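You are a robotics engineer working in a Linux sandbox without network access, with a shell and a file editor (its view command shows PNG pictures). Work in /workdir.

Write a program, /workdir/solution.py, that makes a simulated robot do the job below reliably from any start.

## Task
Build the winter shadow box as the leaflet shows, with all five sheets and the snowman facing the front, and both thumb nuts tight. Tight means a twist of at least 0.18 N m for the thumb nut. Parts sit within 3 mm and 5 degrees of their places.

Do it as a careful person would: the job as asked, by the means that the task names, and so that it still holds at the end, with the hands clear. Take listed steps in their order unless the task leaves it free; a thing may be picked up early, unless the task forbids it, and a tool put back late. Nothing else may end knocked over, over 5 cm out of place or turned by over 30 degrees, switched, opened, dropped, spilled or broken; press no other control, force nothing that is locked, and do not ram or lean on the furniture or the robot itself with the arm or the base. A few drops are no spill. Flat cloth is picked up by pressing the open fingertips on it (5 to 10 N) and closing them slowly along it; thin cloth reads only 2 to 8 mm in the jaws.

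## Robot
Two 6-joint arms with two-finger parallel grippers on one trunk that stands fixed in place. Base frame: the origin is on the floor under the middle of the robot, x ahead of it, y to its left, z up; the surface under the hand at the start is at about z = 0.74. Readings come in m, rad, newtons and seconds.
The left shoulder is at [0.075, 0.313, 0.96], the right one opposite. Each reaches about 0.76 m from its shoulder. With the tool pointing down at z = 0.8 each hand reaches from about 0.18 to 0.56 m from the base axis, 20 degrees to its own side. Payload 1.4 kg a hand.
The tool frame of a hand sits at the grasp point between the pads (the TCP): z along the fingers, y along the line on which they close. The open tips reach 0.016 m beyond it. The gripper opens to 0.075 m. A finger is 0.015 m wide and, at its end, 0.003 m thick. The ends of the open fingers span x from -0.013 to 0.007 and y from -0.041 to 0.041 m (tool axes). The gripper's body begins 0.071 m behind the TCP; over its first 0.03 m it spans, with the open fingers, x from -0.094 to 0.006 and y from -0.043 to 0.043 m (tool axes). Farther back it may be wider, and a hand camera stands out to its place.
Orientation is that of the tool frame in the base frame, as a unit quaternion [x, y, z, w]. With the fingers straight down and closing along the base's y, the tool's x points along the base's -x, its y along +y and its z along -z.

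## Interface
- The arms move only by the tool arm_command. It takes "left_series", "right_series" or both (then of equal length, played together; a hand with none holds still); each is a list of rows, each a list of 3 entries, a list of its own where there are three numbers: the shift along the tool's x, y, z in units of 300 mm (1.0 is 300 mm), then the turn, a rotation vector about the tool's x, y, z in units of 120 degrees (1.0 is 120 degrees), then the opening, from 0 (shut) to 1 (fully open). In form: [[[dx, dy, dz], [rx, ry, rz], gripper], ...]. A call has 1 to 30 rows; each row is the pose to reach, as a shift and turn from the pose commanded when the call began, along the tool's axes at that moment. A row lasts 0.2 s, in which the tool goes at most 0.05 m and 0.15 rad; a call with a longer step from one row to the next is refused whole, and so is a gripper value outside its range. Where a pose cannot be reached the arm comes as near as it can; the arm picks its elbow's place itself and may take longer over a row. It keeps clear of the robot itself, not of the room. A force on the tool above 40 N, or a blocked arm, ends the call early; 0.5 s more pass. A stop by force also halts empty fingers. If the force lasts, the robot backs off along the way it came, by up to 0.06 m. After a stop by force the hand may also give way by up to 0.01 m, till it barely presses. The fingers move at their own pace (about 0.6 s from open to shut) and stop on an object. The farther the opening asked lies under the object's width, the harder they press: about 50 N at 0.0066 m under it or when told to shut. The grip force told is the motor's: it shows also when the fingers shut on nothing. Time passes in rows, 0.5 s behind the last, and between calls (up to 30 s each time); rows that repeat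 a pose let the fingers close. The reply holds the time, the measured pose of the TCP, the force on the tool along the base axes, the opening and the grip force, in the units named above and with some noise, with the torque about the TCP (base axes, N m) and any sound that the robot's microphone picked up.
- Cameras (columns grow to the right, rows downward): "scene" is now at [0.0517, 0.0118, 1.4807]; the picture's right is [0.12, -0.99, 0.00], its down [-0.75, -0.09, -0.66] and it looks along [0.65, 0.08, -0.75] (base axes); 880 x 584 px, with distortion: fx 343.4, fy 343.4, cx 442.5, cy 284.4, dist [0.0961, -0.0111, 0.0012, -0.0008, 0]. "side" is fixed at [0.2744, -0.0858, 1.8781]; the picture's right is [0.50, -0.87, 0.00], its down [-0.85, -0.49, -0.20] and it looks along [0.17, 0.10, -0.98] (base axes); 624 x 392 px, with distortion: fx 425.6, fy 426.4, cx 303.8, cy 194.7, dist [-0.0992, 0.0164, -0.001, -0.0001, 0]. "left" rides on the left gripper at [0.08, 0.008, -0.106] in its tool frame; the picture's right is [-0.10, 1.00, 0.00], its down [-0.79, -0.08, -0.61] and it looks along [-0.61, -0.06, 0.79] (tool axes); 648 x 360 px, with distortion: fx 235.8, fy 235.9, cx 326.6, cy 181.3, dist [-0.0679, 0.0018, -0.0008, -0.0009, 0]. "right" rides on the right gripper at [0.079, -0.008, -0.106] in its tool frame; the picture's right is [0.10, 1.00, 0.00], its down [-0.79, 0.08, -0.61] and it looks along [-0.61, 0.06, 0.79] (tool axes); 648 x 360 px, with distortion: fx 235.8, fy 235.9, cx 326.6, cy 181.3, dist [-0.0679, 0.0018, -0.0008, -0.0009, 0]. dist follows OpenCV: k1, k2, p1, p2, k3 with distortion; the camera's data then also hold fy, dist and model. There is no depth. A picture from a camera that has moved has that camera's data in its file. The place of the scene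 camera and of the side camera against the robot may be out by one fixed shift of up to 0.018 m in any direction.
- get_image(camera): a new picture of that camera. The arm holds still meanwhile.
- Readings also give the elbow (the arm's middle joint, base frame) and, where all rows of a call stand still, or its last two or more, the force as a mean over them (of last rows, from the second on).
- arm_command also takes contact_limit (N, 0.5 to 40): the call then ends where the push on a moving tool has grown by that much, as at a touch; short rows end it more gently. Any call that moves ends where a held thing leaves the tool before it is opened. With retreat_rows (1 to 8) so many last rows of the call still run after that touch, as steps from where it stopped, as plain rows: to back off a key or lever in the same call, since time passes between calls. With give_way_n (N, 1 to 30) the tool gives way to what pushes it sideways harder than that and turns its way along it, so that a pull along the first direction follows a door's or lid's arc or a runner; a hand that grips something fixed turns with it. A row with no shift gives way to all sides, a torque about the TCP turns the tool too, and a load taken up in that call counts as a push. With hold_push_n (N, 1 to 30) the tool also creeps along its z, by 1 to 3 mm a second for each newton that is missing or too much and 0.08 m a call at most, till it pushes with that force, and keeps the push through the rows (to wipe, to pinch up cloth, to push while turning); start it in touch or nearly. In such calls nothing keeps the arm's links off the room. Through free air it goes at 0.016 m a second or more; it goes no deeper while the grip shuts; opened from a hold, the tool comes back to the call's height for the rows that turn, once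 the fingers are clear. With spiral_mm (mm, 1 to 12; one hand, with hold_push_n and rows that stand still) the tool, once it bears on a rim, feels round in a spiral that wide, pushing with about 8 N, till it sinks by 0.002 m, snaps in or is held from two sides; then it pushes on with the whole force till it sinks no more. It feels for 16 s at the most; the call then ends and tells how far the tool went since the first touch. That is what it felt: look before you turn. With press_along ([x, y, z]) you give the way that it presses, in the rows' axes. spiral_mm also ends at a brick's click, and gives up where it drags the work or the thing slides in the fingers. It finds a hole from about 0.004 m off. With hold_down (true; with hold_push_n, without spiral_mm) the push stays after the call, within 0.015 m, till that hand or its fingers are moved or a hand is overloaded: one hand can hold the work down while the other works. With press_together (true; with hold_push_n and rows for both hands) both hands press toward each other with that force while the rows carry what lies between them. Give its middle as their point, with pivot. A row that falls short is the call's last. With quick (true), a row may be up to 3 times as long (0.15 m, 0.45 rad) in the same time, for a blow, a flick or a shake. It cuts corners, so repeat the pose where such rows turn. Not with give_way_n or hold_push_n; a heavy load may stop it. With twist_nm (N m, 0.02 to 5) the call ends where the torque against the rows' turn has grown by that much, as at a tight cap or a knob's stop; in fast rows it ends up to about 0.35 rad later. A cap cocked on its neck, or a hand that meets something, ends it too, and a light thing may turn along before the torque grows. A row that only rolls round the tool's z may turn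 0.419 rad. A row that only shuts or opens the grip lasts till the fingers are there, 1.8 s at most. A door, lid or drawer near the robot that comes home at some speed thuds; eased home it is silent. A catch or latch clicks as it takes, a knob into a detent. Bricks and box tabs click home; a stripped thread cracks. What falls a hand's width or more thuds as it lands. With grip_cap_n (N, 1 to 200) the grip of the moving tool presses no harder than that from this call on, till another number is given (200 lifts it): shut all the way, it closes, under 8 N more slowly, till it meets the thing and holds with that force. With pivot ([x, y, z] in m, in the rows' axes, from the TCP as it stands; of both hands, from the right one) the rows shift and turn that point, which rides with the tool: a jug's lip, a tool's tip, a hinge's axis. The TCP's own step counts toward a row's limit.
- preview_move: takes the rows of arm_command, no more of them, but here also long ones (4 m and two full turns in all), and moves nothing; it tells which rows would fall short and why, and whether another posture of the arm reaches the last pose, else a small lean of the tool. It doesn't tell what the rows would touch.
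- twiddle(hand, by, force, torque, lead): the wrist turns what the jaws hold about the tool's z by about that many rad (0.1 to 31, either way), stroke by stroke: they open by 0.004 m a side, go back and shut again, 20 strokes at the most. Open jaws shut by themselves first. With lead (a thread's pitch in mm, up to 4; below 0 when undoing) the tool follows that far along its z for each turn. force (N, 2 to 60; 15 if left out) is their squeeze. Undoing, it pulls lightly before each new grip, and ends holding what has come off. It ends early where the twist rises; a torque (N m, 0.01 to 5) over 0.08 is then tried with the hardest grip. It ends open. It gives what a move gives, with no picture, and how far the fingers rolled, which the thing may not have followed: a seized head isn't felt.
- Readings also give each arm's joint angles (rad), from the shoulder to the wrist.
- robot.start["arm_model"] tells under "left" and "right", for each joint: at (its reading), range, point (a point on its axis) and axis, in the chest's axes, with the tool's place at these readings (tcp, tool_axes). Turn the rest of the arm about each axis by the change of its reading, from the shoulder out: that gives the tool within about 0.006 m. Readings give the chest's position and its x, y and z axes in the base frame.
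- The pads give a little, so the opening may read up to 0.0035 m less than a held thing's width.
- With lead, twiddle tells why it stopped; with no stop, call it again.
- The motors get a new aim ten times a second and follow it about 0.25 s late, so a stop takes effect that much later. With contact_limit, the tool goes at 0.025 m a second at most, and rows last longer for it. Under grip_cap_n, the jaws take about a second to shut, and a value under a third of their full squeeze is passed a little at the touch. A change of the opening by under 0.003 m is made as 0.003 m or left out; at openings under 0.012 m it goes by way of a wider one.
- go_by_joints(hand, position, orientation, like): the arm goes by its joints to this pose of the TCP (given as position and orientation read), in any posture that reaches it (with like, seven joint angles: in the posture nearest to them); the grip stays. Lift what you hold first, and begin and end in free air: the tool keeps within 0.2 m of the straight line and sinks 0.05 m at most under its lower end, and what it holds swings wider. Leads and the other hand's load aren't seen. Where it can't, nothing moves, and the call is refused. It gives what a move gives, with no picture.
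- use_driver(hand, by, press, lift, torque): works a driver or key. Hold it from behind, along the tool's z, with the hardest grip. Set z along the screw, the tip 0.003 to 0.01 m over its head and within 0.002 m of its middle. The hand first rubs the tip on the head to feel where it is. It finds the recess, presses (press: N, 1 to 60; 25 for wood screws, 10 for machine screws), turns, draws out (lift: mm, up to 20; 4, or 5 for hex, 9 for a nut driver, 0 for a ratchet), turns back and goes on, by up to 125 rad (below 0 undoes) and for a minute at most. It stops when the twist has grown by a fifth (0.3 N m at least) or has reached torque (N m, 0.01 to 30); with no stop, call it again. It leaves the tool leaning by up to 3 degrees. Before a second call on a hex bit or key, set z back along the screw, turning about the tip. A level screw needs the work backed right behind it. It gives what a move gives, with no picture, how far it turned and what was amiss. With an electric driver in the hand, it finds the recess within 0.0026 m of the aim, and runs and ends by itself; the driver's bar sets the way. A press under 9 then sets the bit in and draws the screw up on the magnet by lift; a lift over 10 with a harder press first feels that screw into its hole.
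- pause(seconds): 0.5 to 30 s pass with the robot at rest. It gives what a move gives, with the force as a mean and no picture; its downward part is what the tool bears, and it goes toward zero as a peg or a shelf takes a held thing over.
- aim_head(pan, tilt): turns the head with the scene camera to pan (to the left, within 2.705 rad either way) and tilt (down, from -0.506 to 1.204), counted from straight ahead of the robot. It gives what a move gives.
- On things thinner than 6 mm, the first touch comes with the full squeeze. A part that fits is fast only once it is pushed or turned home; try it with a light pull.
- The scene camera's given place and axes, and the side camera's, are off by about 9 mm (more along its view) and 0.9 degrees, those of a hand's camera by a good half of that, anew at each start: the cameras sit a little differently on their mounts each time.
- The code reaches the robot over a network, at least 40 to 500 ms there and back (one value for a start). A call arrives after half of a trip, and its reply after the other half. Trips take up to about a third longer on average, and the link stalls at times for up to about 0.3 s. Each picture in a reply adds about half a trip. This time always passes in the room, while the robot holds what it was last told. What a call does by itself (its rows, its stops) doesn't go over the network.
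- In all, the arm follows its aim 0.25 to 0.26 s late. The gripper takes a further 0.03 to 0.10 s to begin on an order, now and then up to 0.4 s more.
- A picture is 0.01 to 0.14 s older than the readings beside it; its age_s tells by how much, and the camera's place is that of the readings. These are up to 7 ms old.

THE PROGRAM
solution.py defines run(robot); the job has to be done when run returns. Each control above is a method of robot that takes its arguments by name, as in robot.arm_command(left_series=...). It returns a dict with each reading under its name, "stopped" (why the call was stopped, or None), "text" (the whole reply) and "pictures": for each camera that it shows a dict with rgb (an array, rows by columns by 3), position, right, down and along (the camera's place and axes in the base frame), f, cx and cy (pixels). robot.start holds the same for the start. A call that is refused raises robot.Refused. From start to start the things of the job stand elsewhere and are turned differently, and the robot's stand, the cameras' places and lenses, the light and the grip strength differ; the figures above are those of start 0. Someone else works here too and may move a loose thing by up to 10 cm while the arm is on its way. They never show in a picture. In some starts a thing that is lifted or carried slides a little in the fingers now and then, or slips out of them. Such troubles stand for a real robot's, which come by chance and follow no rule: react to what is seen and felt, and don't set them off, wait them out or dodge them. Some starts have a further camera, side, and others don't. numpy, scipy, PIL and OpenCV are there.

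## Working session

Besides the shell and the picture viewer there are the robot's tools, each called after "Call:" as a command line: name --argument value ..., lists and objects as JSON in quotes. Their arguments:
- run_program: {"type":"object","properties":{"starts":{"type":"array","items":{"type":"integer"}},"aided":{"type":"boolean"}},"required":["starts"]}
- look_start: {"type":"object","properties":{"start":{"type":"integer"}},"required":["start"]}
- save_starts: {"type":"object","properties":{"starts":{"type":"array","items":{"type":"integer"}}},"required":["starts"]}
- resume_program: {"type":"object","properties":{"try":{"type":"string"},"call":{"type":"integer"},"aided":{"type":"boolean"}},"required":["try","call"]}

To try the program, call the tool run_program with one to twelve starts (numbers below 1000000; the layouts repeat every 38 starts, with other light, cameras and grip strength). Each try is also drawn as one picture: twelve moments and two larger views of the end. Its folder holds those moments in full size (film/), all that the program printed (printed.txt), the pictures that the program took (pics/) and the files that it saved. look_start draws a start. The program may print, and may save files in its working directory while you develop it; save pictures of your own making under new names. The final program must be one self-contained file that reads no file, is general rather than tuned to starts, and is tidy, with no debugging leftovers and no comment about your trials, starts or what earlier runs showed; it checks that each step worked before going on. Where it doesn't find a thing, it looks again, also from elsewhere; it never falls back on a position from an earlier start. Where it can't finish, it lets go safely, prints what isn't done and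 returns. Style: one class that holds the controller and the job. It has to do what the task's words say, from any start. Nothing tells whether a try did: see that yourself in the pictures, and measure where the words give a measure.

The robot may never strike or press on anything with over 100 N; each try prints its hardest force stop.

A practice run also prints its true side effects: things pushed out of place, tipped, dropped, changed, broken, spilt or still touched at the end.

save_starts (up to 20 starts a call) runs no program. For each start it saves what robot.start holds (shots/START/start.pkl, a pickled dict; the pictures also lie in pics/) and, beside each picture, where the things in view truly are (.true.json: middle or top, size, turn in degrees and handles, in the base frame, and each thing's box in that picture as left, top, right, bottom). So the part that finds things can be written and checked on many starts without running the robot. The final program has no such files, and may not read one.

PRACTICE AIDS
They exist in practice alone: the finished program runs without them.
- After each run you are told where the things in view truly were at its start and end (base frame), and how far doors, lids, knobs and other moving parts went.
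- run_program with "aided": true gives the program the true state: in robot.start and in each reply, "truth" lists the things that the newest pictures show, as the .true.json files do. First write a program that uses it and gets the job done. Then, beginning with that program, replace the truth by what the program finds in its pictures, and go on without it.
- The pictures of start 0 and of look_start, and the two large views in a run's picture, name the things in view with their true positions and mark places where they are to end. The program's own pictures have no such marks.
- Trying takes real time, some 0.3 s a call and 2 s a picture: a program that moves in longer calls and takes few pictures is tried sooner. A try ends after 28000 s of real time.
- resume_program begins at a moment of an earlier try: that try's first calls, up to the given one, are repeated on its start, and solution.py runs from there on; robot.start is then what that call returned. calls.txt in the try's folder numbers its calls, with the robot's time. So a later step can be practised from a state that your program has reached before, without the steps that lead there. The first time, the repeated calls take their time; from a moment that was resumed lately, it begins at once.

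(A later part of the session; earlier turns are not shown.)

View /workdir/v/a.png

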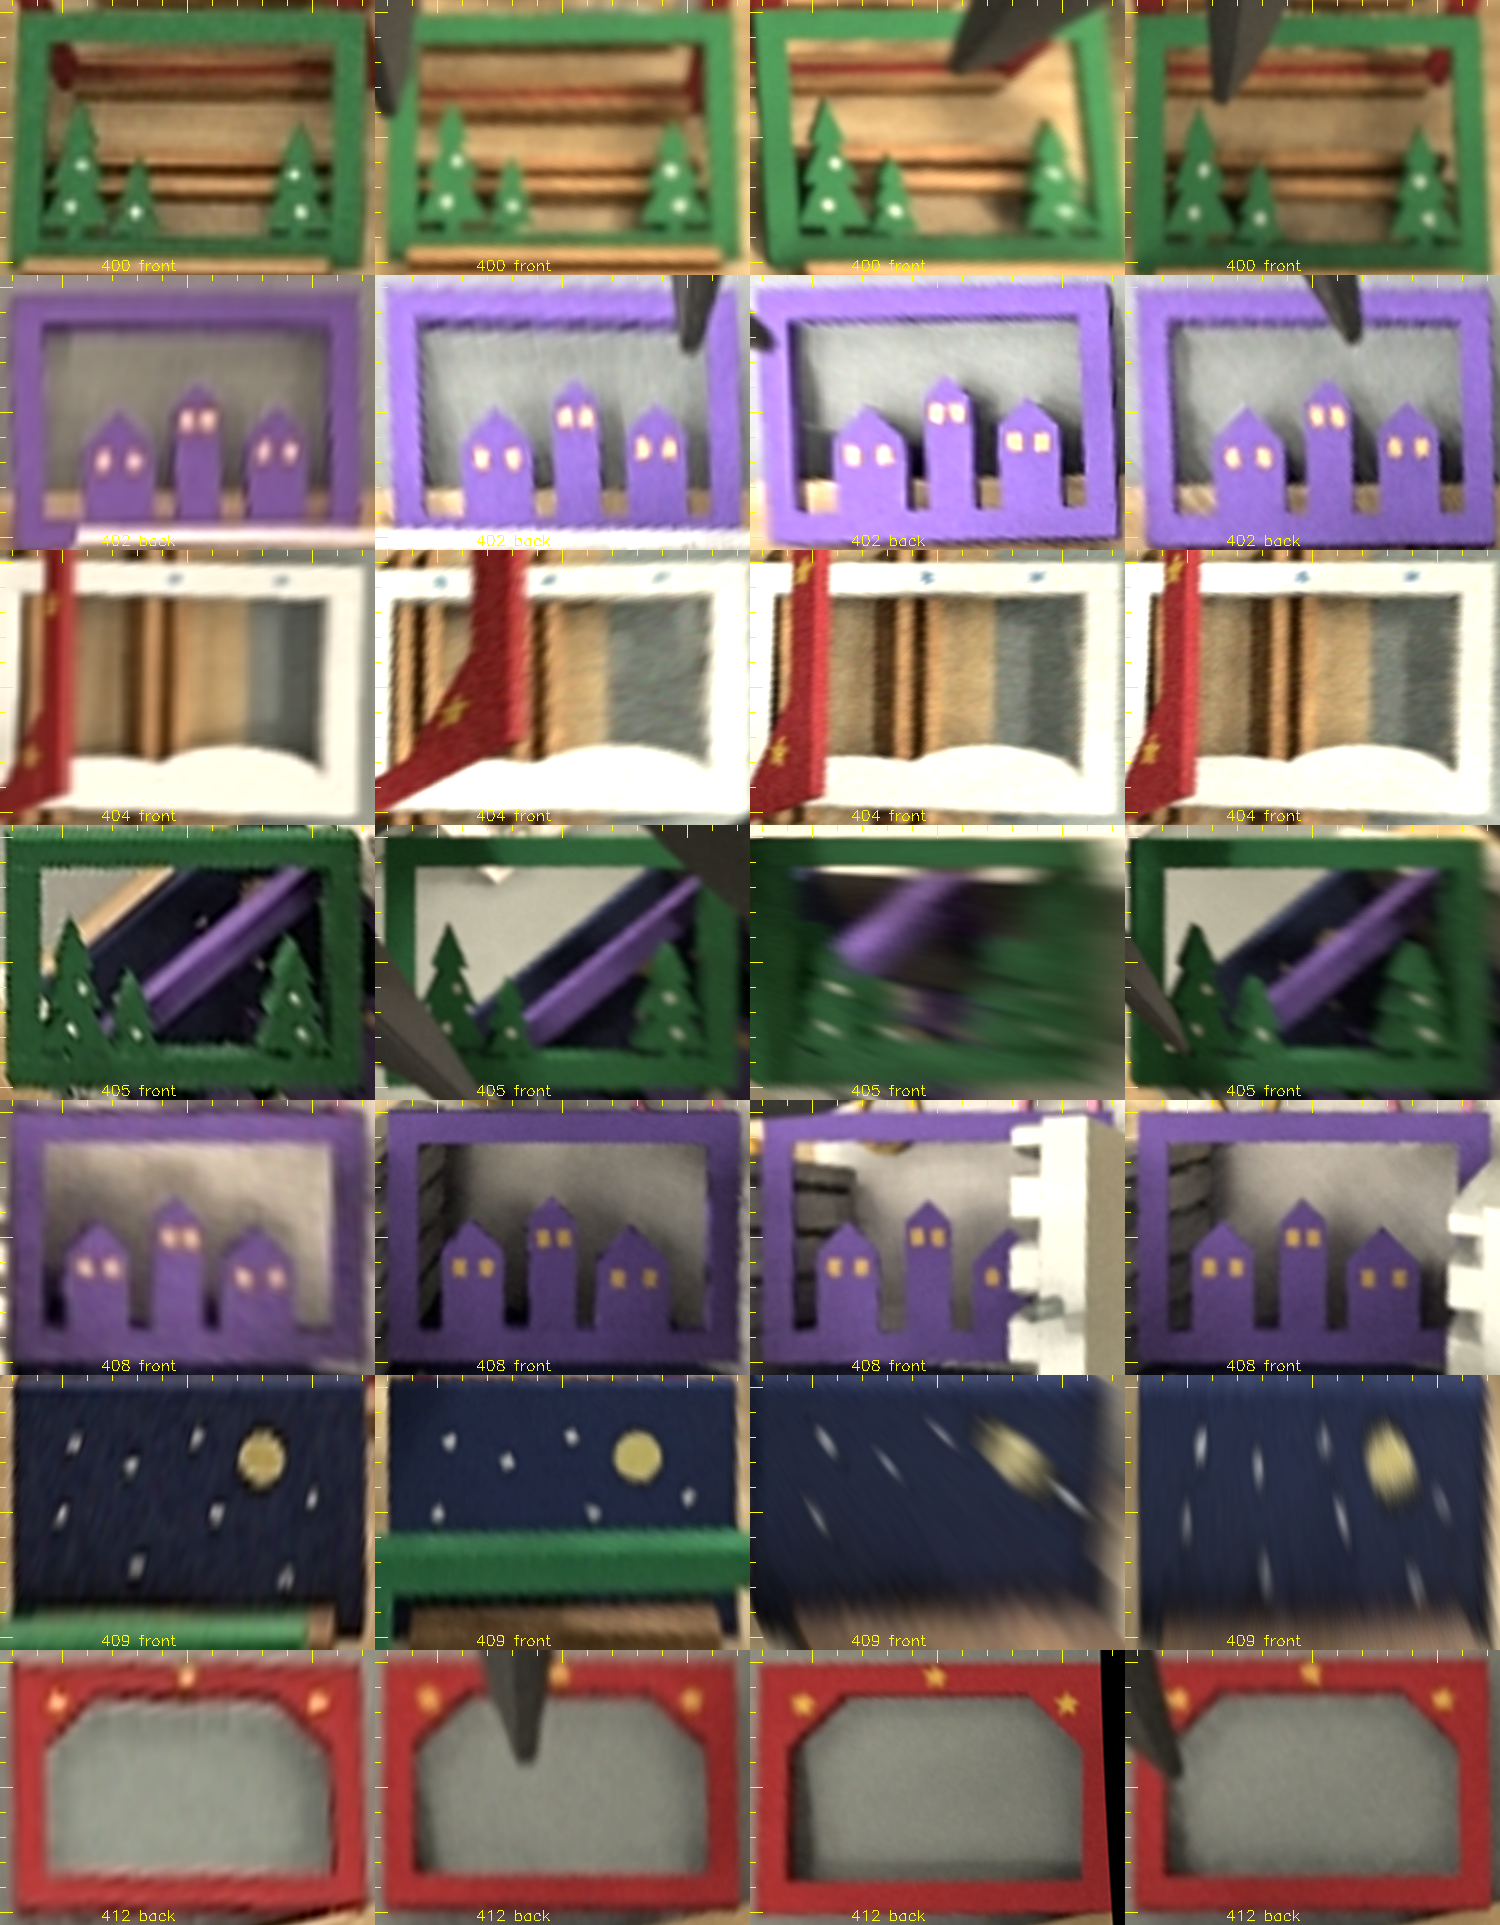

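```bash
cd /workdir && cat > t107.py <<'E'
from t102 import *
P=pickle.load(open('/tmp/fallen_poses.pkl','rb'))
flip=pose(R=rz(math.pi))
def fixed(r):
    d=data[r]; T=P[r]; c=apply(T,(0,0,.05))
    s=r[-3:]
    if s in('401','403','410'): T=pose(c,ry(-30*DEG))@pose((0,0,-.05))
    if s=='406': T=pose((0.425,0.306,0.805),rx(36*DEG))@pose((0,0,-.05))
    if s=='400': T=pose(c,ry(48*DEG))@pose((0,0,-.05))
    want=rz((d['truth']['yaw']+90)*DEG)[:,1]
    return T if T[:3,1]@want>0 else T@flip
def rim_grasps(name):
    out=[]
    spots=[(0,y,94,0,0,-1) for y in (-50,-25,25,50)]+[(0,s*64,z,0,-s,0) for s in (1,-1) for z in (20,45,62,80)]+[(0,y,6,0,0,1) for y in (-50,0,50)]
    for row in np.array(spots,float):
        p,n=row[:3]*MM,row[3:]
        for s in (1,-1):
            for pitch in range(-180,180,15):
                R=aim(s*90*DEG,pitch*DEG)
                if R[:,2]@n>0.3: out.append(('face',pose(p,R)@pose(-PINCH),0.004,row[1:3],pitch))
            if name!='night sky' and row[2]>55 and abs(row[1])!=50:
                x=np.array([s,0,0.]); F=np.c_[np.cross(n,x),n,x]
                for yaw in (0,180):
                    for pitch in (-30,-15,0,15,30,45,60):
                        out.append(('edge',pose(p+0.004*x,F@aim(yaw*DEG,pitch*DEG))@pose(-PINCH),0.012,row[1:3],pitch))
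    return out
def backed(T,gap):
    up=np.array([0,0,1.]); return pose(gap*unit(up-T[2,1]*T[:3,1]-T[:3,2]))@T
if __name__=='__main__':
  for r,d in data.items():
    if r[-3:] in ('407','409'): continue
    b=Dev.__new__(Dev); vars(b).update(d['state']); name=d['name']; T=fixed(r); b.backed=backed
    b.things=dict(b.things)
    for f in FIGURES: b.put(f,b.box@SEATS[f][0])
    b.put(name,T); obs=b.obstacles(name); ok=[]
    for kind,G,w,at,pitch in rim_grasps(name):
        for hand in SIDE:
            A=T@G
            if b.reserve(hand,A)<0: continue
            c,o=b.rate(hand,[A,backed(A,.025),backed(A,.05),shifted(A,dz=.03)],w,obs)
            if c<9:
                direct=[]
                for tag,goal,rise in [('slot%d'%h,shifted(b.box@SEATS[name][0],dz=h*MM),.118-h*MM) for h in (0,30,60)]+[('rail%d%s'%(k,'+-'[j]),b.box@R@f,.11) for k,R in enumerate(RAILS) for j,f in enumerate((np.eye(4),flip)) if all(np.linalg.norm(b.things[n].pose-R)>.02 for n in SLOTS)]:
                    E=goal@G
                    if b.reserve(hand,E)>0 and b.rate(hand,[E,backed(E,.04),shifted(E,dz=rise)],w-.004,obs)[0]<9: direct.append(tag)
                ok.append((round(c,2),hand,kind,at.tolist(),pitch,direct))
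    ok.sort()
    print(r,name,(inv(b.box)@T)[:3,3]*1000,len(ok),'direct',sum(bool(o[-1]) for o in ok),'slot',sum(any('slot' in x for x in o[-1]) for o in ok))
    for o in ok[:2]+[o for o in ok if o[-1]][:2]: print('    ',o)
E
python3 t107.py
```

```text
063_start401 night sky [-30.5 245.9  22.2] 56 direct 53 slot 19
     (0.12, 'left', 'face', [64.0, 20.0], -30, [])
     (0.12, 'right', 'face', [-50.0, 94.0], 0, [])
     (0.15, 'left', 'face', [-50.0, 94.0], 0, ['rail1+', 'rail1-'])
     (0.15, 'left', 'face', [-25.0, 94.0], 0, ['rail1+', 'rail1-'])
064_start400 fir wood [-61.3 235.5   6.2] 8 direct 1 slot 1
     (0.01, 'left', 'edge', [64.0, 80.0], 0, [])
     (0.06, 'left', 'edge', [-64.0, 80.0], 0, ['slot60'])
     (0.06, 'left', 'edge', [-64.0, 80.0], 0, ['slot60'])
064_start402 village [119.2 232.5  18.1] 0 direct 0 slot 0
064_start403 night sky [-29.2 240.9  24.1] 55 direct 51 slot 19
     (0.24, 'left', 'face', [50.0, 94.0], 0, ['rail1+', 'rail1-'])
     (0.25, 'left', 'face', [25.0, 94.0], 0, ['rail1+', 'rail1-'])
     (0.24, 'left', 'face', [50.0, 94.0], 0, ['rail1+', 'rail1-'])
     (0.25, 'left', 'face', [25.0, 94.0], 0, ['rail1+', 'rail1-'])
064_start404 snowdrift [108.9 180.3  26. ] 4 direct 0 slot 0
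     (0.01, 'left', 'edge', [-25.0, 94.0], 15, [])
     (0.01, 'left', 'edge', [25.0, 94.0], 0, [])
064_start405 fir wood [ 27.2  40.3 103.6] 94 direct 27 slot 23
     (0.08, 'left', 'face', [-50.0, 94.0], 60, ['slot60', 'rail4+'])
     (0.08, 'right', 'face', [25.0, 94.0], 0, [])
     (0.08, 'left', 'face', [-50.0, 94.0], 60, ['slot60', 'rail4+'])
     (0.09, 'left', 'face', [-25.0, 94.0], 60, ['slot30', 'slot60'])
064_start406 snowdrift [ 40.  202.4  24.5] 44 direct 34 slot 32
     (0.05, 'left', 'edge', [64.0, 80.0], -30, ['slot60', 'rail4+'])
     (0.11, 'left', 'face', [64.0, 62.0], -60, [])
     (0.05, 'left', 'edge', [64.0, 80.0], -30, ['slot60', 'rail4+'])
     (0.12, 'left', 'face', [50.0, 94.0], -60, ['slot60'])
064_start408 village [51.4 -0.1 51.7] 3 direct 0 slot 0
     (0.17, 'right', 'edge', [25.0, 94.0], 30, [])
     (0.28, 'right', 'edge', [25.0, 94.0], 45, [])
064_start410 snowdrift [ 63.5 232.3  19.8] 12 direct 4 slot 1
     (0.01, 'left', 'edge', [-64.0, 62.0], 60, [])
     (0.02, 'left', 'edge', [64.0, 62.0], 60, [])
     (0.56, 'left', 'face', [-50.0, 94.0], 0, ['rail0+', 'rail0-', 'rail1+', 'rail1-', 'rail3+', 'rail3-', 'rail4+', 'rail4-'])
     (0.58, 'left', 'face', [-50.0, 94.0], 0, ['rail0+', 'rail0-', 'rail1+', 'rail1-', 'rail3+', 'rail3-', 'rail4+', 'rail4-'])
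064_start411 front arch [-55.9  90.1  33.3] 2 direct 0 slot 0
     (0.28, 'left', 'edge', [64.0, 80.0], -30, [])
     (0.83, 'right', 'edge', [64.0, 80.0], -30, [])
064_start412 front arch [157.9 268.9   6. ] 0 direct 0 slot 0
```

```bash
cd /workdir && python3 - <<'E'
s=open('t107.py').read()
s=s.replace("""                    for pitch in (-30,-15,0,15,30,45,60):
                        out.append(('edge',pose(p+0.004*x,F@aim(yaw*DEG,pitch*DEG))@pose(-PINCH),0.012,row[1:3],pitch))""",
"""                    for pitch in (-30,-15,0,15,30,45,60):
                      for deep in (7,0):
                        R=F@aim(yaw*DEG,pitch*DEG); tip=max(-x@R@(np.array([e,0,16])*MM-PINCH) for e in (-9,6))
                        out.append(('edge%d'%deep,pose(p+(tip-deep*MM)*x,R)@pose(-PINCH),0.012,row[1:3],pitch))""")
s=s.replace("            if c<9:","            if c<9 and b.room_at(hand,[A],w,obs)>0:")
s=s.replace("for o in ok[:2]+[o for o in ok if o[-1]][:2]: print('    ',o)","for o in ok[:5]: print('    ',o)")
open('t107.py','w').write(s)
E
python3 t107.py
```

```text
063_start401 night sky [-30.5 245.9  22.2] 3 direct 2 slot 0
     (0.12, 'left', 'face', [64.0, 20.0], -30, [])
     (0.34, 'left', 'face', [64.0, 45.0], -45, ['rail1+'])
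     (0.51, 'left', 'face', [64.0, 45.0], -30, ['rail1+'])
064_start400 fir wood [-61.3 235.5   6.2] 16 direct 3 slot 3
     (0.0, 'left', 'edge0', [64.0, 62.0], -15, [])
     (0.0, 'left', 'edge0', [64.0, 80.0], 0, [])
     (0.04, 'left', 'edge0', [-64.0, 62.0], -15, [])
     (0.04, 'left', 'edge0', [-64.0, 80.0], 0, ['slot60'])
     (0.1, 'right', 'edge0', [-64.0, 80.0], 0, [])
064_start402 village [119.2 232.5  18.1] 0 direct 0 slot 0
064_start403 night sky [-29.2 240.9  24.1] 3 direct 1 slot 0
     (0.35, 'left', 'face', [64.0, 20.0], -30, [])
     (0.6, 'left', 'face', [64.0, 20.0], -45, [])
     (0.81, 'left', 'face', [64.0, 45.0], -45, ['rail1+'])
064_start404 snowdrift [108.9 180.3  26. ] 8 direct 0 slot 0
     (0.01, 'left', 'edge0', [-25.0, 94.0], 15, [])
     (0.01, 'left', 'edge0', [25.0, 94.0], 0, [])
     (0.01, 'left', 'edge0', [25.0, 94.0], 15, [])
     (0.01, 'left', 'edge0', [25.0, 94.0], 30, [])
     (0.01, 'left', 'edge7', [25.0, 94.0], 0, [])
064_start405 fir wood [ 27.2  40.3 103.6] 125 direct 32 slot 28
     (0.08, 'left', 'face', [-50.0, 94.0], 60, ['slot60', 'rail4+'])
     (0.08, 'right', 'face', [25.0, 94.0], 0, [])
     (0.08, 'right', 'face', [50.0, 94.0], 0, [])
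     (0.08, 'right', 'face', [50.0, 94.0], 15, [])
     (0.09, 'left', 'face', [-25.0, 94.0], 60, ['slot30', 'slot60'])
064_start406 snowdrift [ 40.  202.4  24.5] 45 direct 35 slot 33
     (0.05, 'left', 'edge7', [64.0, 80.0], -30, ['slot60', 'rail4+'])
     (0.11, 'left', 'edge0', [64.0, 80.0], -30, ['slot60', 'rail4+'])
     (0.11, 'left', 'face', [64.0, 62.0], -60, [])
     (0.12, 'left', 'face', [50.0, 94.0], -60, ['slot60'])
     (0.12, 'left', 'face', [64.0, 80.0], -60, [])
064_start408 village [51.4 -0.1 51.7] 7 direct 0 slot 0
     (0.07, 'right', 'edge0', [25.0, 94.0], 30, [])
     (0.07, 'right', 'edge0', [25.0, 94.0], 45, [])
     (0.23, 'right', 'edge7', [25.0, 94.0], 30, [])
     (0.27, 'left', 'edge0', [25.0, 94.0], 15, [])
     (0.35, 'right', 'edge7', [25.0, 94.0], 45, [])
064_start410 snowdrift [ 63.5 232.3  19.8] 15 direct 0 slot 0
     (0.01, 'left', 'edge0', [-64.0, 62.0], 60, [])
     (0.01, 'left', 'edge0', [-64.0, 80.0], 60, [])
     (0.01, 'left', 'edge7', [-64.0, 62.0], 60, [])
     (0.02, 'left', 'edge0', [64.0, 62.0], 60, [])
     (0.02, 'left', 'edge0', [64.0, 80.0], 60, [])
064_start411 front arch [-55.9  90.1  33.3] 6 direct 0 slot 0
     (0.05, 'left', 'edge0', [64.0, 62.0], -30, [])
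     (0.05, 'left', 'edge0', [64.0, 80.0], -30, [])
     (0.37, 'left', 'edge7', [64.0, 80.0], -30, [])
     (0.45, 'right', 'edge0', [64.0, 62.0], 30, [])
     (0.59, 'right', 'edge0', [64.0, 80.0], -30, [])
064_start412 front arch [157.9 268.9   6. ] 3 direct 0 slot 0
     (0.33, 'left', 'edge0', [64.0, 62.0], 30, [])
     (0.34, 'left', 'edge0', [64.0, 62.0], 45, [])
     (0.46, 'left', 'edge0', [64.0, 80.0], 45, [])
```

```bash
cd /workdir && cat > p1.py <<'E'
from ed import sub
import re
# ---- model
s=open('src/b_model.py').read()
a=s.index('def sheet_part'); b=s.index("# A part's paint")
s=s[:a]+'''def chain(corners, gap):
    return np.vstack([line((0, *a), (0, *b), max(1, round(math.dist(a, b) / gap)))
                      for a, b in zip(corners, corners[1:])])


def sheet_part(edges, fields, marks):
    """A sheet, from the edges of its window or moon, the fields that are filled within its rim, and its front's marks.

    Its borders are points just on it and just off it, counted from its middle.
    """
    rim, picture = brick_outline(2, 70, 0, 100, 16), chain(edges, 6)
    rows = np.vstack([chain([(70, 0), (-70, 0), (-70, 100), (70, 100), (70, 0)], 12), picture[::2]])
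    onto = np.cross(rows[:, 3:6], [5 * MM, 0, 0])
    bars = [(-70, 0, 70, 12), (-70, 88, 70, 100), (-70, 0, -58, 100), (58, 0, 70, 100), *fields]

    def outline(eye):
        face = moved(pose((math.copysign(2 * MM, eye[0]), 0, 0)), picture)
        return np.vstack([rim, face]) if abs(unit(eye)[0]) > 0.3 else rim

    return square_part(
        outline, [solid((-2, -70, 0), (2, 70, 100))], sheet=True, waist=94 * MM, width=4 * MM,
        borders=np.array([onto, -onto]) + rows[:, :3] - SHEET_MIDDLE, marks=np.array([(-2, *at) for at in marks]) * MM,
        bars=[solid((-2, *bar[:2]), (2, *bar[2:])) for bar in bars])


def rim_grips():
    """The ways to grip a sheet's rim, by its faces or across a bar: a cost, the tool's pose and the width."""
    x, y, z = np.eye(3)
    places = [((0, along, 50 + s * 44), s * z) for s in (1, -1) for along in (-50, -22, 22, 50)]
    places += [((0, s * 64, up), s * y) for s in (1, -1) for up in (20, 46, 60, 74)]
    for (point, outward), s, pitch, depth in itertools.product(places, (1, -1), np.arange(-3, 5) * 15 * DEG, (8, 3.5)):
        for back, closing, width in ((outward, s * x, 4), (x, s * outward, 12), (-x, s * outward, 12)):
            pinch = point + back * (7 * (math.cos(pitch) + abs(math.sin(pitch))) - depth)
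            T = pose(pinch * MM, np.c_[np.cross(closing, back), closing, back] @ aim(0, pitch)) @ pose(-PINCH)
            yield 0.04 * width + 0.5 * abs(pitch) - 0.07 * depth, T, width * MM


'''+s[b:]
s=s.replace('''MOON = [(-31 + 9.5 * math.cos(a), 72 + 9.5 * math.sin(a)) for a in np.arange(13) * 30 * DEG]
''','''MOON = [(-31 + 9.5 * math.cos(a), 72 + 9.5 * math.sin(a)) for a in np.arange(13) * 30 * DEG]
SHEETS = {
    "night sky": sheet_part(MOON, [(-58, 0, 58, 88)], [(45, 79), (22, 71), (-3, 81), (-50, 56), (-12, 50), (50, 50)]),
    "village": sheet_part(WINDOW, [(-43, 0, 48, 66)], [(41, 38), (30.5, 38), (-22, 34), (-35, 34)]),
    "fir wood": sheet_part(WINDOW, [(-56, 0, 56, 62)], [(42, 39.5), (46, 23.5), (20, 22.5), (-43.5, 36), (-46, 22)]),
    "snowdrift": sheet_part(WINDOW, [(-58, 0, 58, 28)], [(48.5, 94), (5, 94), (-39.5, 94)]),
    "front arch": sheet_part(ARCH, [(-58, 70, -45, 88), (45, 70, 58, 88)], [(0, 94), (52, 84), (-52, 84)])}
''')
s=s.replace('''**dict.fromkeys(NUTS, NUT),
         **{name: sheet_part(edges) for name, edges in zip(SLOTS, (MOON, WINDOW, WINDOW, WINDOW, ARCH))}}

''','''**dict.fromkeys(NUTS, NUT), **SHEETS}
''')
s=s.replace('''SHEET_COLOURS = dict(zip(SLOTS, ("blue", "purple", "green", "white", "red")))
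''','''SHEET_COLOURS = dict(zip(SLOTS, ("blue", "purple", "green", "white", "red")))
SHEET_MIDDLE = np.array([0, 0, 50]) * MM
''')
open('src/b_model.py','w').write(s)
sub('src/a_head.py','JAW = 0.075\n','JAW = 0.075\nPINCH = np.array([-1, 0, 9]) * MM\n')
sub('src/e_control.py','PINCH = np.array([-1, 0, 9]) * MM\n','MEETING_ZONE = (0.3, -0.12, 0.27), (0.48, 0.12, 0.42)\n')
sub('src/e_control.py','        self.things = {}\n','        self.things, self.racked = {}, {}\n')
# ---- pictures
open('src/d_colour.py','a').write('''

def depth_map(view, solids):
    """How far each pixel looks before it meets one of the solids or the robot."""
    seen = apply(inv(view.pose), solid_points(solids, 0.003))
    seen = seen[seen[:, 2] > 0.02]
    columns, rows = np.clip(np.rint(to_pixels(view, seen)).astype(int), 0, view.size - 1).T
    depth = np.full(view.covered.shape, 9, np.float32)
    np.minimum.at(depth, (rows, columns), seen[:, 2])
    return cv2.erode(depth, np.ones((3, 3))) * (view.covered == 0)


def sheet_merits(views, part, middles, demand):
    """How well a sheet's borders match the views' tint at many poses of its middle; each that shows costs demand."""
    merits = 0
    for view in views:
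        seen = inv(view.pose) @ middles
        points = part.borders @ seen[:, None, :3, :3].swapaxes(2, 3) + seen[:, None, None, :3, 3]
        pixels, depths = to_pixels(view, points), points[:, 0, :, 2]
        on, off = lookup(view, view.tint, pixels).swapaxes(0, 1)
        shown = (depths > 0.02) & (depths < lookup(view, view.depth, pixels[:, 0]))
        facing = np.abs((seen[:, :3, 0] * unit(seen[:, :3, 3])).sum(1, keepdims=True))
        matches = on * (1 - np.minimum(2 * facing, 0.85) * off) - demand
        merits = merits + (shown * matches * np.minimum(facing + 0.25, 0.7)).mean(1)
    return merits


def mark_merit(view, part, T, solids):
    """How much a view speaks for a sheet's front being where a pose has it, by the marks that should show there."""
    marks = apply(T, part.marks)
    marks = marks[in_sight(view, marks, solids) & (unit(marks - view.pose[:3, 3]) @ T[:3, 0] > 0.3)]
    rings = marks[:, None] + np.array([1.5, 5.5])[:, None, None, None] * (circle(0, MM, 8)[:, :2] @ T[:3, 1:3].T)
    inner, outer = np.stack([lookup(view, view.soft[..., k], project(view, rings)) for k in range(3)], -1)
    contrast = np.linalg.norm(inner - np.median(outer, 1, keepdims=True), axis=-1).max(1)
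    return float((ramp(contrast, 0.5, 1.5) - 0.5).sum())


def evolve(merits_of, poses, random):
    """The best pose that is bred from some, by ever finer changes; merits_of is also told how far this has come."""
    merits, flips = merits_of(poses, 0.0), Rotation.create_group("O").as_matrix()
    for share in np.linspace(0, 1, 36):
        count = int(400 * 0.03 ** share)
        parents = poses[np.argsort(-merits)[:count]]
        young = parents.repeat(2400 // count, 0)
        changes = random.normal(size=(len(young), 6)) * 0.1 ** (share * random.uniform(0.5, 1.3, (len(young), 1)))
        young[:, :3, 3] += 0.012 * changes[:, :3]
        young[:, :3, :3] = young[:, :3, :3] @ Rotation.from_rotvec(0.2 * changes[:, 3:]).as_matrix()
        young[::5, :3, :3] = young[::5, :3, :3] @ random.choice(flips, len(young[::5]))
        young[::2400 // count] = parents
        merits = merits_of(young, share).reshape(count, -1)
        poses, merits = young.reshape(count, -1, 4, 4)[range(count), merits.argmax(1)], merits.max(1)
    return poses[merits.argmax()]
''')
s=open('src/g_find.py').read()
a=s.index('    def sheet_shows'); b=s.index('    def find_in(')
s=s[:a]+'''    def tint(self, view, name):
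        """Notes in a view how far it looks and where a sheet's colour shows; white counts only in thin, strange bars."""
        view.depth = depth_map(view, self.solids(name, fixed=FRAME_SOLIDS))
        view.tint = colour_maps(view)[SHEET_COLOURS[name]]
        if SHEET_COLOURS[name] == "white":
            block = np.ones((int(0.03 * view.focus[0] / (view.pose[2, 3] - self.table)) | 1,) * 2)
            paler, brighter = (cv2.morphologyEx(image, cv2.MORPH_TOPHAT, block)
                               for image in (np.maximum(view.tint, view.covered), view.soft[..., 2]))
            strange = depth_map(view, self.solids(*SLOTS, fixed=FRAME_SOLIDS)) > np.minimum(view.depth, 8)
            view.tint *= np.maximum(ramp(paler, 0.25, 0.6), ramp(brighter, 0.6, 1.4)) * strange

    def locate_sheet(self, name, views, last):
        """The fit of a sheet to some views, searched for in all poses round its last one."""
        part, solids, middle = PARTS[name], self.solids(name), last @ pose(SHEET_MIDDLE)

        def merits_of(middles, share):
            sunk = self.table - (part.borders[0] @ middles[:, 2, :3].T).min(0) - middles[:, 2, 3]
            return sheet_merits(views, part, middles, min(0.45, 0.8 * share)) - ramp(sunk, 0.0, 0.03)

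        seeds = [pose(self.random.normal(middle[:3, 3], 0.07) - [0, 0, self.random.uniform(0, 0.15)], R)
                 for R in Rotation.random(12000, self.random).as_matrix()]
        seeds += [middle] + [self.box @ T @ pose(SHEET_MIDDLE) for T in RAILS + SEATS[name]]
        T = evolve(merits_of, np.array(seeds), self.random) @ pose(-SHEET_MIDDLE)
        fit = fit_pose(views, part.outline, T, [0.01] * 3 + [0.1] * 3, solids, part.own, (5, 4, 3, 2, 2))

        def likeliness(T):
            print("DBG flip", sum(mark_merit(view, part, T, solids) for view in views), merits_of(T[None] @ pose(SHEET_MIDDLE), 1.0)[0] * 100, np.sum(T[:3, :3] * last[:3, :3]))
            return (sum(mark_merit(view, part, T, solids) for view in views) + 0.3 * np.sum(T[:3, :3] * last[:3, :3])
                    + 30 * merits_of(T[None] @ pose(SHEET_MIDDLE), 1.0)[0])

        fit.pose = max((fit.pose @ pose(SHEET_MIDDLE, flip) @ pose(-SHEET_MIDDLE)
                        for flip in Rotation.create_group("D2").as_matrix()), key=likeliness)
        print("DBG located", name, round(fit.match, 2), fit.count, (inv(self.box) @ fit.pose)[:3, 3] * 1000, self.dbg_error(name, fit.pose))
        return fit

    def find_sheet(self, name):
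        """Finds a sheet however it has fallen or is held out: from well above it first, then from ever closer by."""
        T, holder = self.where(name), self.things[name].hand
        hands, point = [hand for hand in SIDE if hand != holder], apply(T, SHEET_MIDDLE)
        if not holder:
            self.put(name, self.box @ self.racked[name])
            point[2] = self.table + 0.05
        for hand in hands:
            self.park(hand)
        views = [self.overview()]
        for reach, directions in SHEET_LOOKS[bool(holder):]:
            for hand in hands:
                for yaw, elevation in directions:
                    with contextlib.suppress(Blocked):
                        views.append(self.look_at(hand, point, -SIDE[hand] * yaw * DEG, elevation * DEG, reach, PARTS))
                        self.sight_box(views[-1])
                self.park(hand)
            for view in views:
                self.tint(view, name)
            fit = self.locate_sheet(name, views, T)
            if fit.match > 0.45 and fit.count > 100:
                self.put(name, fit.pose, holder)
                point = apply(fit.pose, SHEET_MIDDLE)
                if reach < 0.3:
                    return
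        self.put(name, T, holder)
        raise Trouble(f"the {name} sheet cannot be made out")

'''+s[b:]
s=s.replace("            self.put(name, places[rail])\n","            self.put(name, places[rail])\n            self.racked[name] = RAILS[rail]\n")
s=s.replace('''        self.put(name, self.grounded(part, fit.pose, view.pose[:3, 3]))
''','''        upright = not part.sheet or fit.pose[2, 2] > 0.99
        self.put(name, self.grounded(part, fit.pose, view.pose[:3, 3]) if upright else fit.pose, self.things[name].hand)
''')
open('src/g_find.py','w').write(s)
sub('src/e_control.py','STROKE_YAWS =','SHEET_LOOKS = (0.38, ((10, 55), (90, 60))), (0.26, ((-10, 45), (50, 78), (110, 50))), (0.22, ((30, 35), (80, 65)))\nSTROKE_YAWS =')
sub('src/a_head.py','import functools\n','import contextlib\nimport functools\n')
E
PYTHONPATH=. python3 p1.py && cat > t108.py <<'E'
from lib import *
import sys,io,contextlib
cls=load_class(open('/workdir/dev.py').read().split('def run(')[0])
from lib import *
data=pickle.load(open('/tmp/fallen.pkl','rb'))
for r,d in data.items():
    if len(sys.argv)>1 and r[-3:] not in sys.argv[1]: continue
    b=Dev.__new__(Dev); vars(b).update(d['state']); name=d['name']; views=d['views']; b.robot=SimpleNamespace(truth=[])
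    for v in views: b.tint(v,name)
    for seed in range(2):
        b.random=np.random.default_rng(seed); t=time.time(); o=io.StringIO()
        with contextlib.redirect_stdout(o): fit=b.locate_sheet(name,views,b.box@d['last'])
        T=fit.pose; c=apply(T,(0,0,.05))
        print(r[-3:],name,'%.1fs'%(time.time()-t),round(fit.match,2),fit.count,(c-d['truth']['centre'])*1000,'tilt',round(math.acos(T[2,2])/DEG),d['truth']['tilt'],'yaw',round(wrap(heading(T,1)-math.pi)/DEG),d['truth']['yaw'],[[round(float(x),1) for x in l.split()[2:4]] for l in o.getvalue().splitlines()[:4]])
E
python3 t108.py
```

```text
401 night sky 2.9s 0.69 374 [-12.5  -0.1   1.5] tilt 30 30 yaw -90 -90.0 [[0.0, 29.0], [-4.4, 29.0], [0.0, 28.7], [-4.0, 28.3]]
401 night sky 2.9s 0.67 347 [-13.    0.   -0.2] tilt 31 30 yaw -90 -90.0 [[-5.5, 29.1], [0.0, 28.9], [-4.9, 28.0], [0.0, 28.2]]
400 fir wood 3.9s 0.67 296 [-2.5  4.5  1.4] tilt 50 55 yaw -90 -90.0 [[0.0, 80.6], [9.5, 80.6], [0.0, 55.1], [1.3, 55.1]]
400 fir wood 3.9s 0.66 279 [-2.5  4.5  1.2] tilt 50 55 yaw -90 -90.0 [[0.0, 81.3], [9.5, 81.3], [0.0, 55.1], [1.0, 55.1]]
402 village 3.9s 0.77 441 [-11.5   6.    1. ] tilt 99 97 yaw -90 -90.0 [[8.0, 118.1], [0.0, 118.1], [-8.0, 100.2], [0.0, 100.2]]
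402 village 3.9s 0.71 472 [-12.    4.9   2. ] tilt 99 97 yaw -89 -90.0 [[8.0, 116.1], [0.0, 116.1], [-8.0, 95.8], [0.0, 95.8]]
403 night sky 3.1s 0.62 376 [-1.  -1.4  6.1] tilt 31 30 yaw -90 -90.0 [[0.0, 7.9], [-5.0, 7.9], [0.0, 6.0], [-5.0, 6.6]]
403 night sky 3.0s 0.56 387 [ 1.4 -0.3  3.4] tilt 29 30 yaw -91 -90.0 [[-3.5, 20.8], [0.0, 21.2], [-4.0, 21.2], [0.0, 21.2]]
404 snowdrift 4.0s 0.77 335 [1.1 0.6 0.5] tilt 89 90 yaw 0 -1.0 [[0.0, 85.3], [3.2, 85.3], [0.0, 54.8], [-2.3, 54.8]]
404 snowdrift 3.8s 0.77 331 [1.5 0.7 0.1] tilt 88 90 yaw 0 -1.0 [[0.0, 84.9], [3.7, 84.9], [0.0, 53.3], [-2.3, 53.3]]
405 fir wood 3.8s 0.74 438 [-0.7 -4.4  0.6] tilt 39 39 yaw -92 -91.0 [[0.0, 108.4], [7.0, 108.4], [0.0, 90.2], [3.1, 90.2]]
405 fir wood 3.7s 0.73 438 [-0.7 -4.4  0.6] tilt 39 39 yaw -91 -91.0 [[7.0, 108.4], [0.0, 108.4], [3.1, 91.0], [0.0, 91.0]]
406 snowdrift 4.0s 0.63 283 [ 7.7 19.1 -5.2] tilt 83 36 yaw -169 -89.0 [[0.0, 9.6], [0.0, 9.6], [0.0, 3.6], [0.0, 3.6]]
406 snowdrift 4.0s 0.57 377 [ 1.3 14.6 14.8] tilt 84 36 yaw -173 -89.0 [[0.0, 27.4], [0.0, 27.4], [0.0, 21.6], [0.0, 21.6]]
407 front arch 4.5s 0.78 486 [ 5.9 -3.9  0.3] tilt 3 0 yaw -90 -90.0 [[0.0, 41.3], [4.5, 43.4], [0.0, 45.9], [-0.4, 45.6]]
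407 front arch 4.5s 0.75 425 [ 5.9 -3.8  0.5] tilt 3 0 yaw -90 -90.0 [[4.5, 43.6], [0.0, 42.2], [-0.4, 44.6], [0.0, 45.5]]
408 village 4.1s 0.85 480 [ 7.3  3.  -0.3] tilt 89 88 yaw 91 91.0 [[0.0, 107.6], [7.5, 107.6], [0.0, 79.7], [-4.3, 79.7]]
408 village 4.3s 0.85 480 [ 7.3  3.  -0.3] tilt 89 88 yaw 91 91.0 [[7.5, 107.6], [0.0, 107.6], [-4.3, 79.6], [0.0, 79.6]]
409 night sky 3.2s 0.84 339 [-8.  -5.1  0.3] tilt 1 0 yaw -90 -91.0 [[6.0, 60.2], [0.0, 46.8], [-1.7, 49.8], [0.0, 47.7]]
409 night sky 3.3s 0.85 339 [-8.  -5.1  0.3] tilt 1 0 yaw -90 -91.0 [[6.0, 59.9], [0.0, 46.6], [-1.7, 49.6], [0.0, 47.5]]
410 snowdrift 4.2s 0.83 345 [4.4 2.7 1.2] tilt 30 30 yaw -90 -90.0 [[0.0, 12.3], [0.0, 12.3], [0.0, 13.5], [0.0, 13.5]]
410 snowdrift 4.0s 0.84 345 [4.4 2.7 1.2] tilt 30 30 yaw -90 -90.0 [[0.0, 12.3], [0.0, 12.3], [0.0, 13.5], [0.0, 13.5]]
411 front arch 4.4s 0.73 626 [ 3.4 -5.   1.4] tilt 107 108 yaw -92 -91.0 [[0.0, 149.4], [-5.7, 149.7], [0.0, 118.2], [1.6, 118.2]]
411 front arch 4.3s 0.73 626 [ 3.4 -5.   1.4] tilt 107 108 yaw -92 -91.0 [[0.0, 149.4], [-5.8, 149.7], [0.0, 118.7], [1.6, 118.7]]
412 front arch 4.3s 0.77 526 [-5.6 -4.  -4.1] tilt 94 95 yaw -76 -76.0 [[0.0, 120.5], [5.5, 120.8], [0.0, 99.3], [1.1, 97.9]]
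412 front arch 4.4s 0.76 526 [-5.6 -4.  -4.2] tilt 94 95 yaw -76 -76.0 [[0.0, 120.2], [5.5, 120.3], [0.0, 99.1], [1.1, 97.6]]
```

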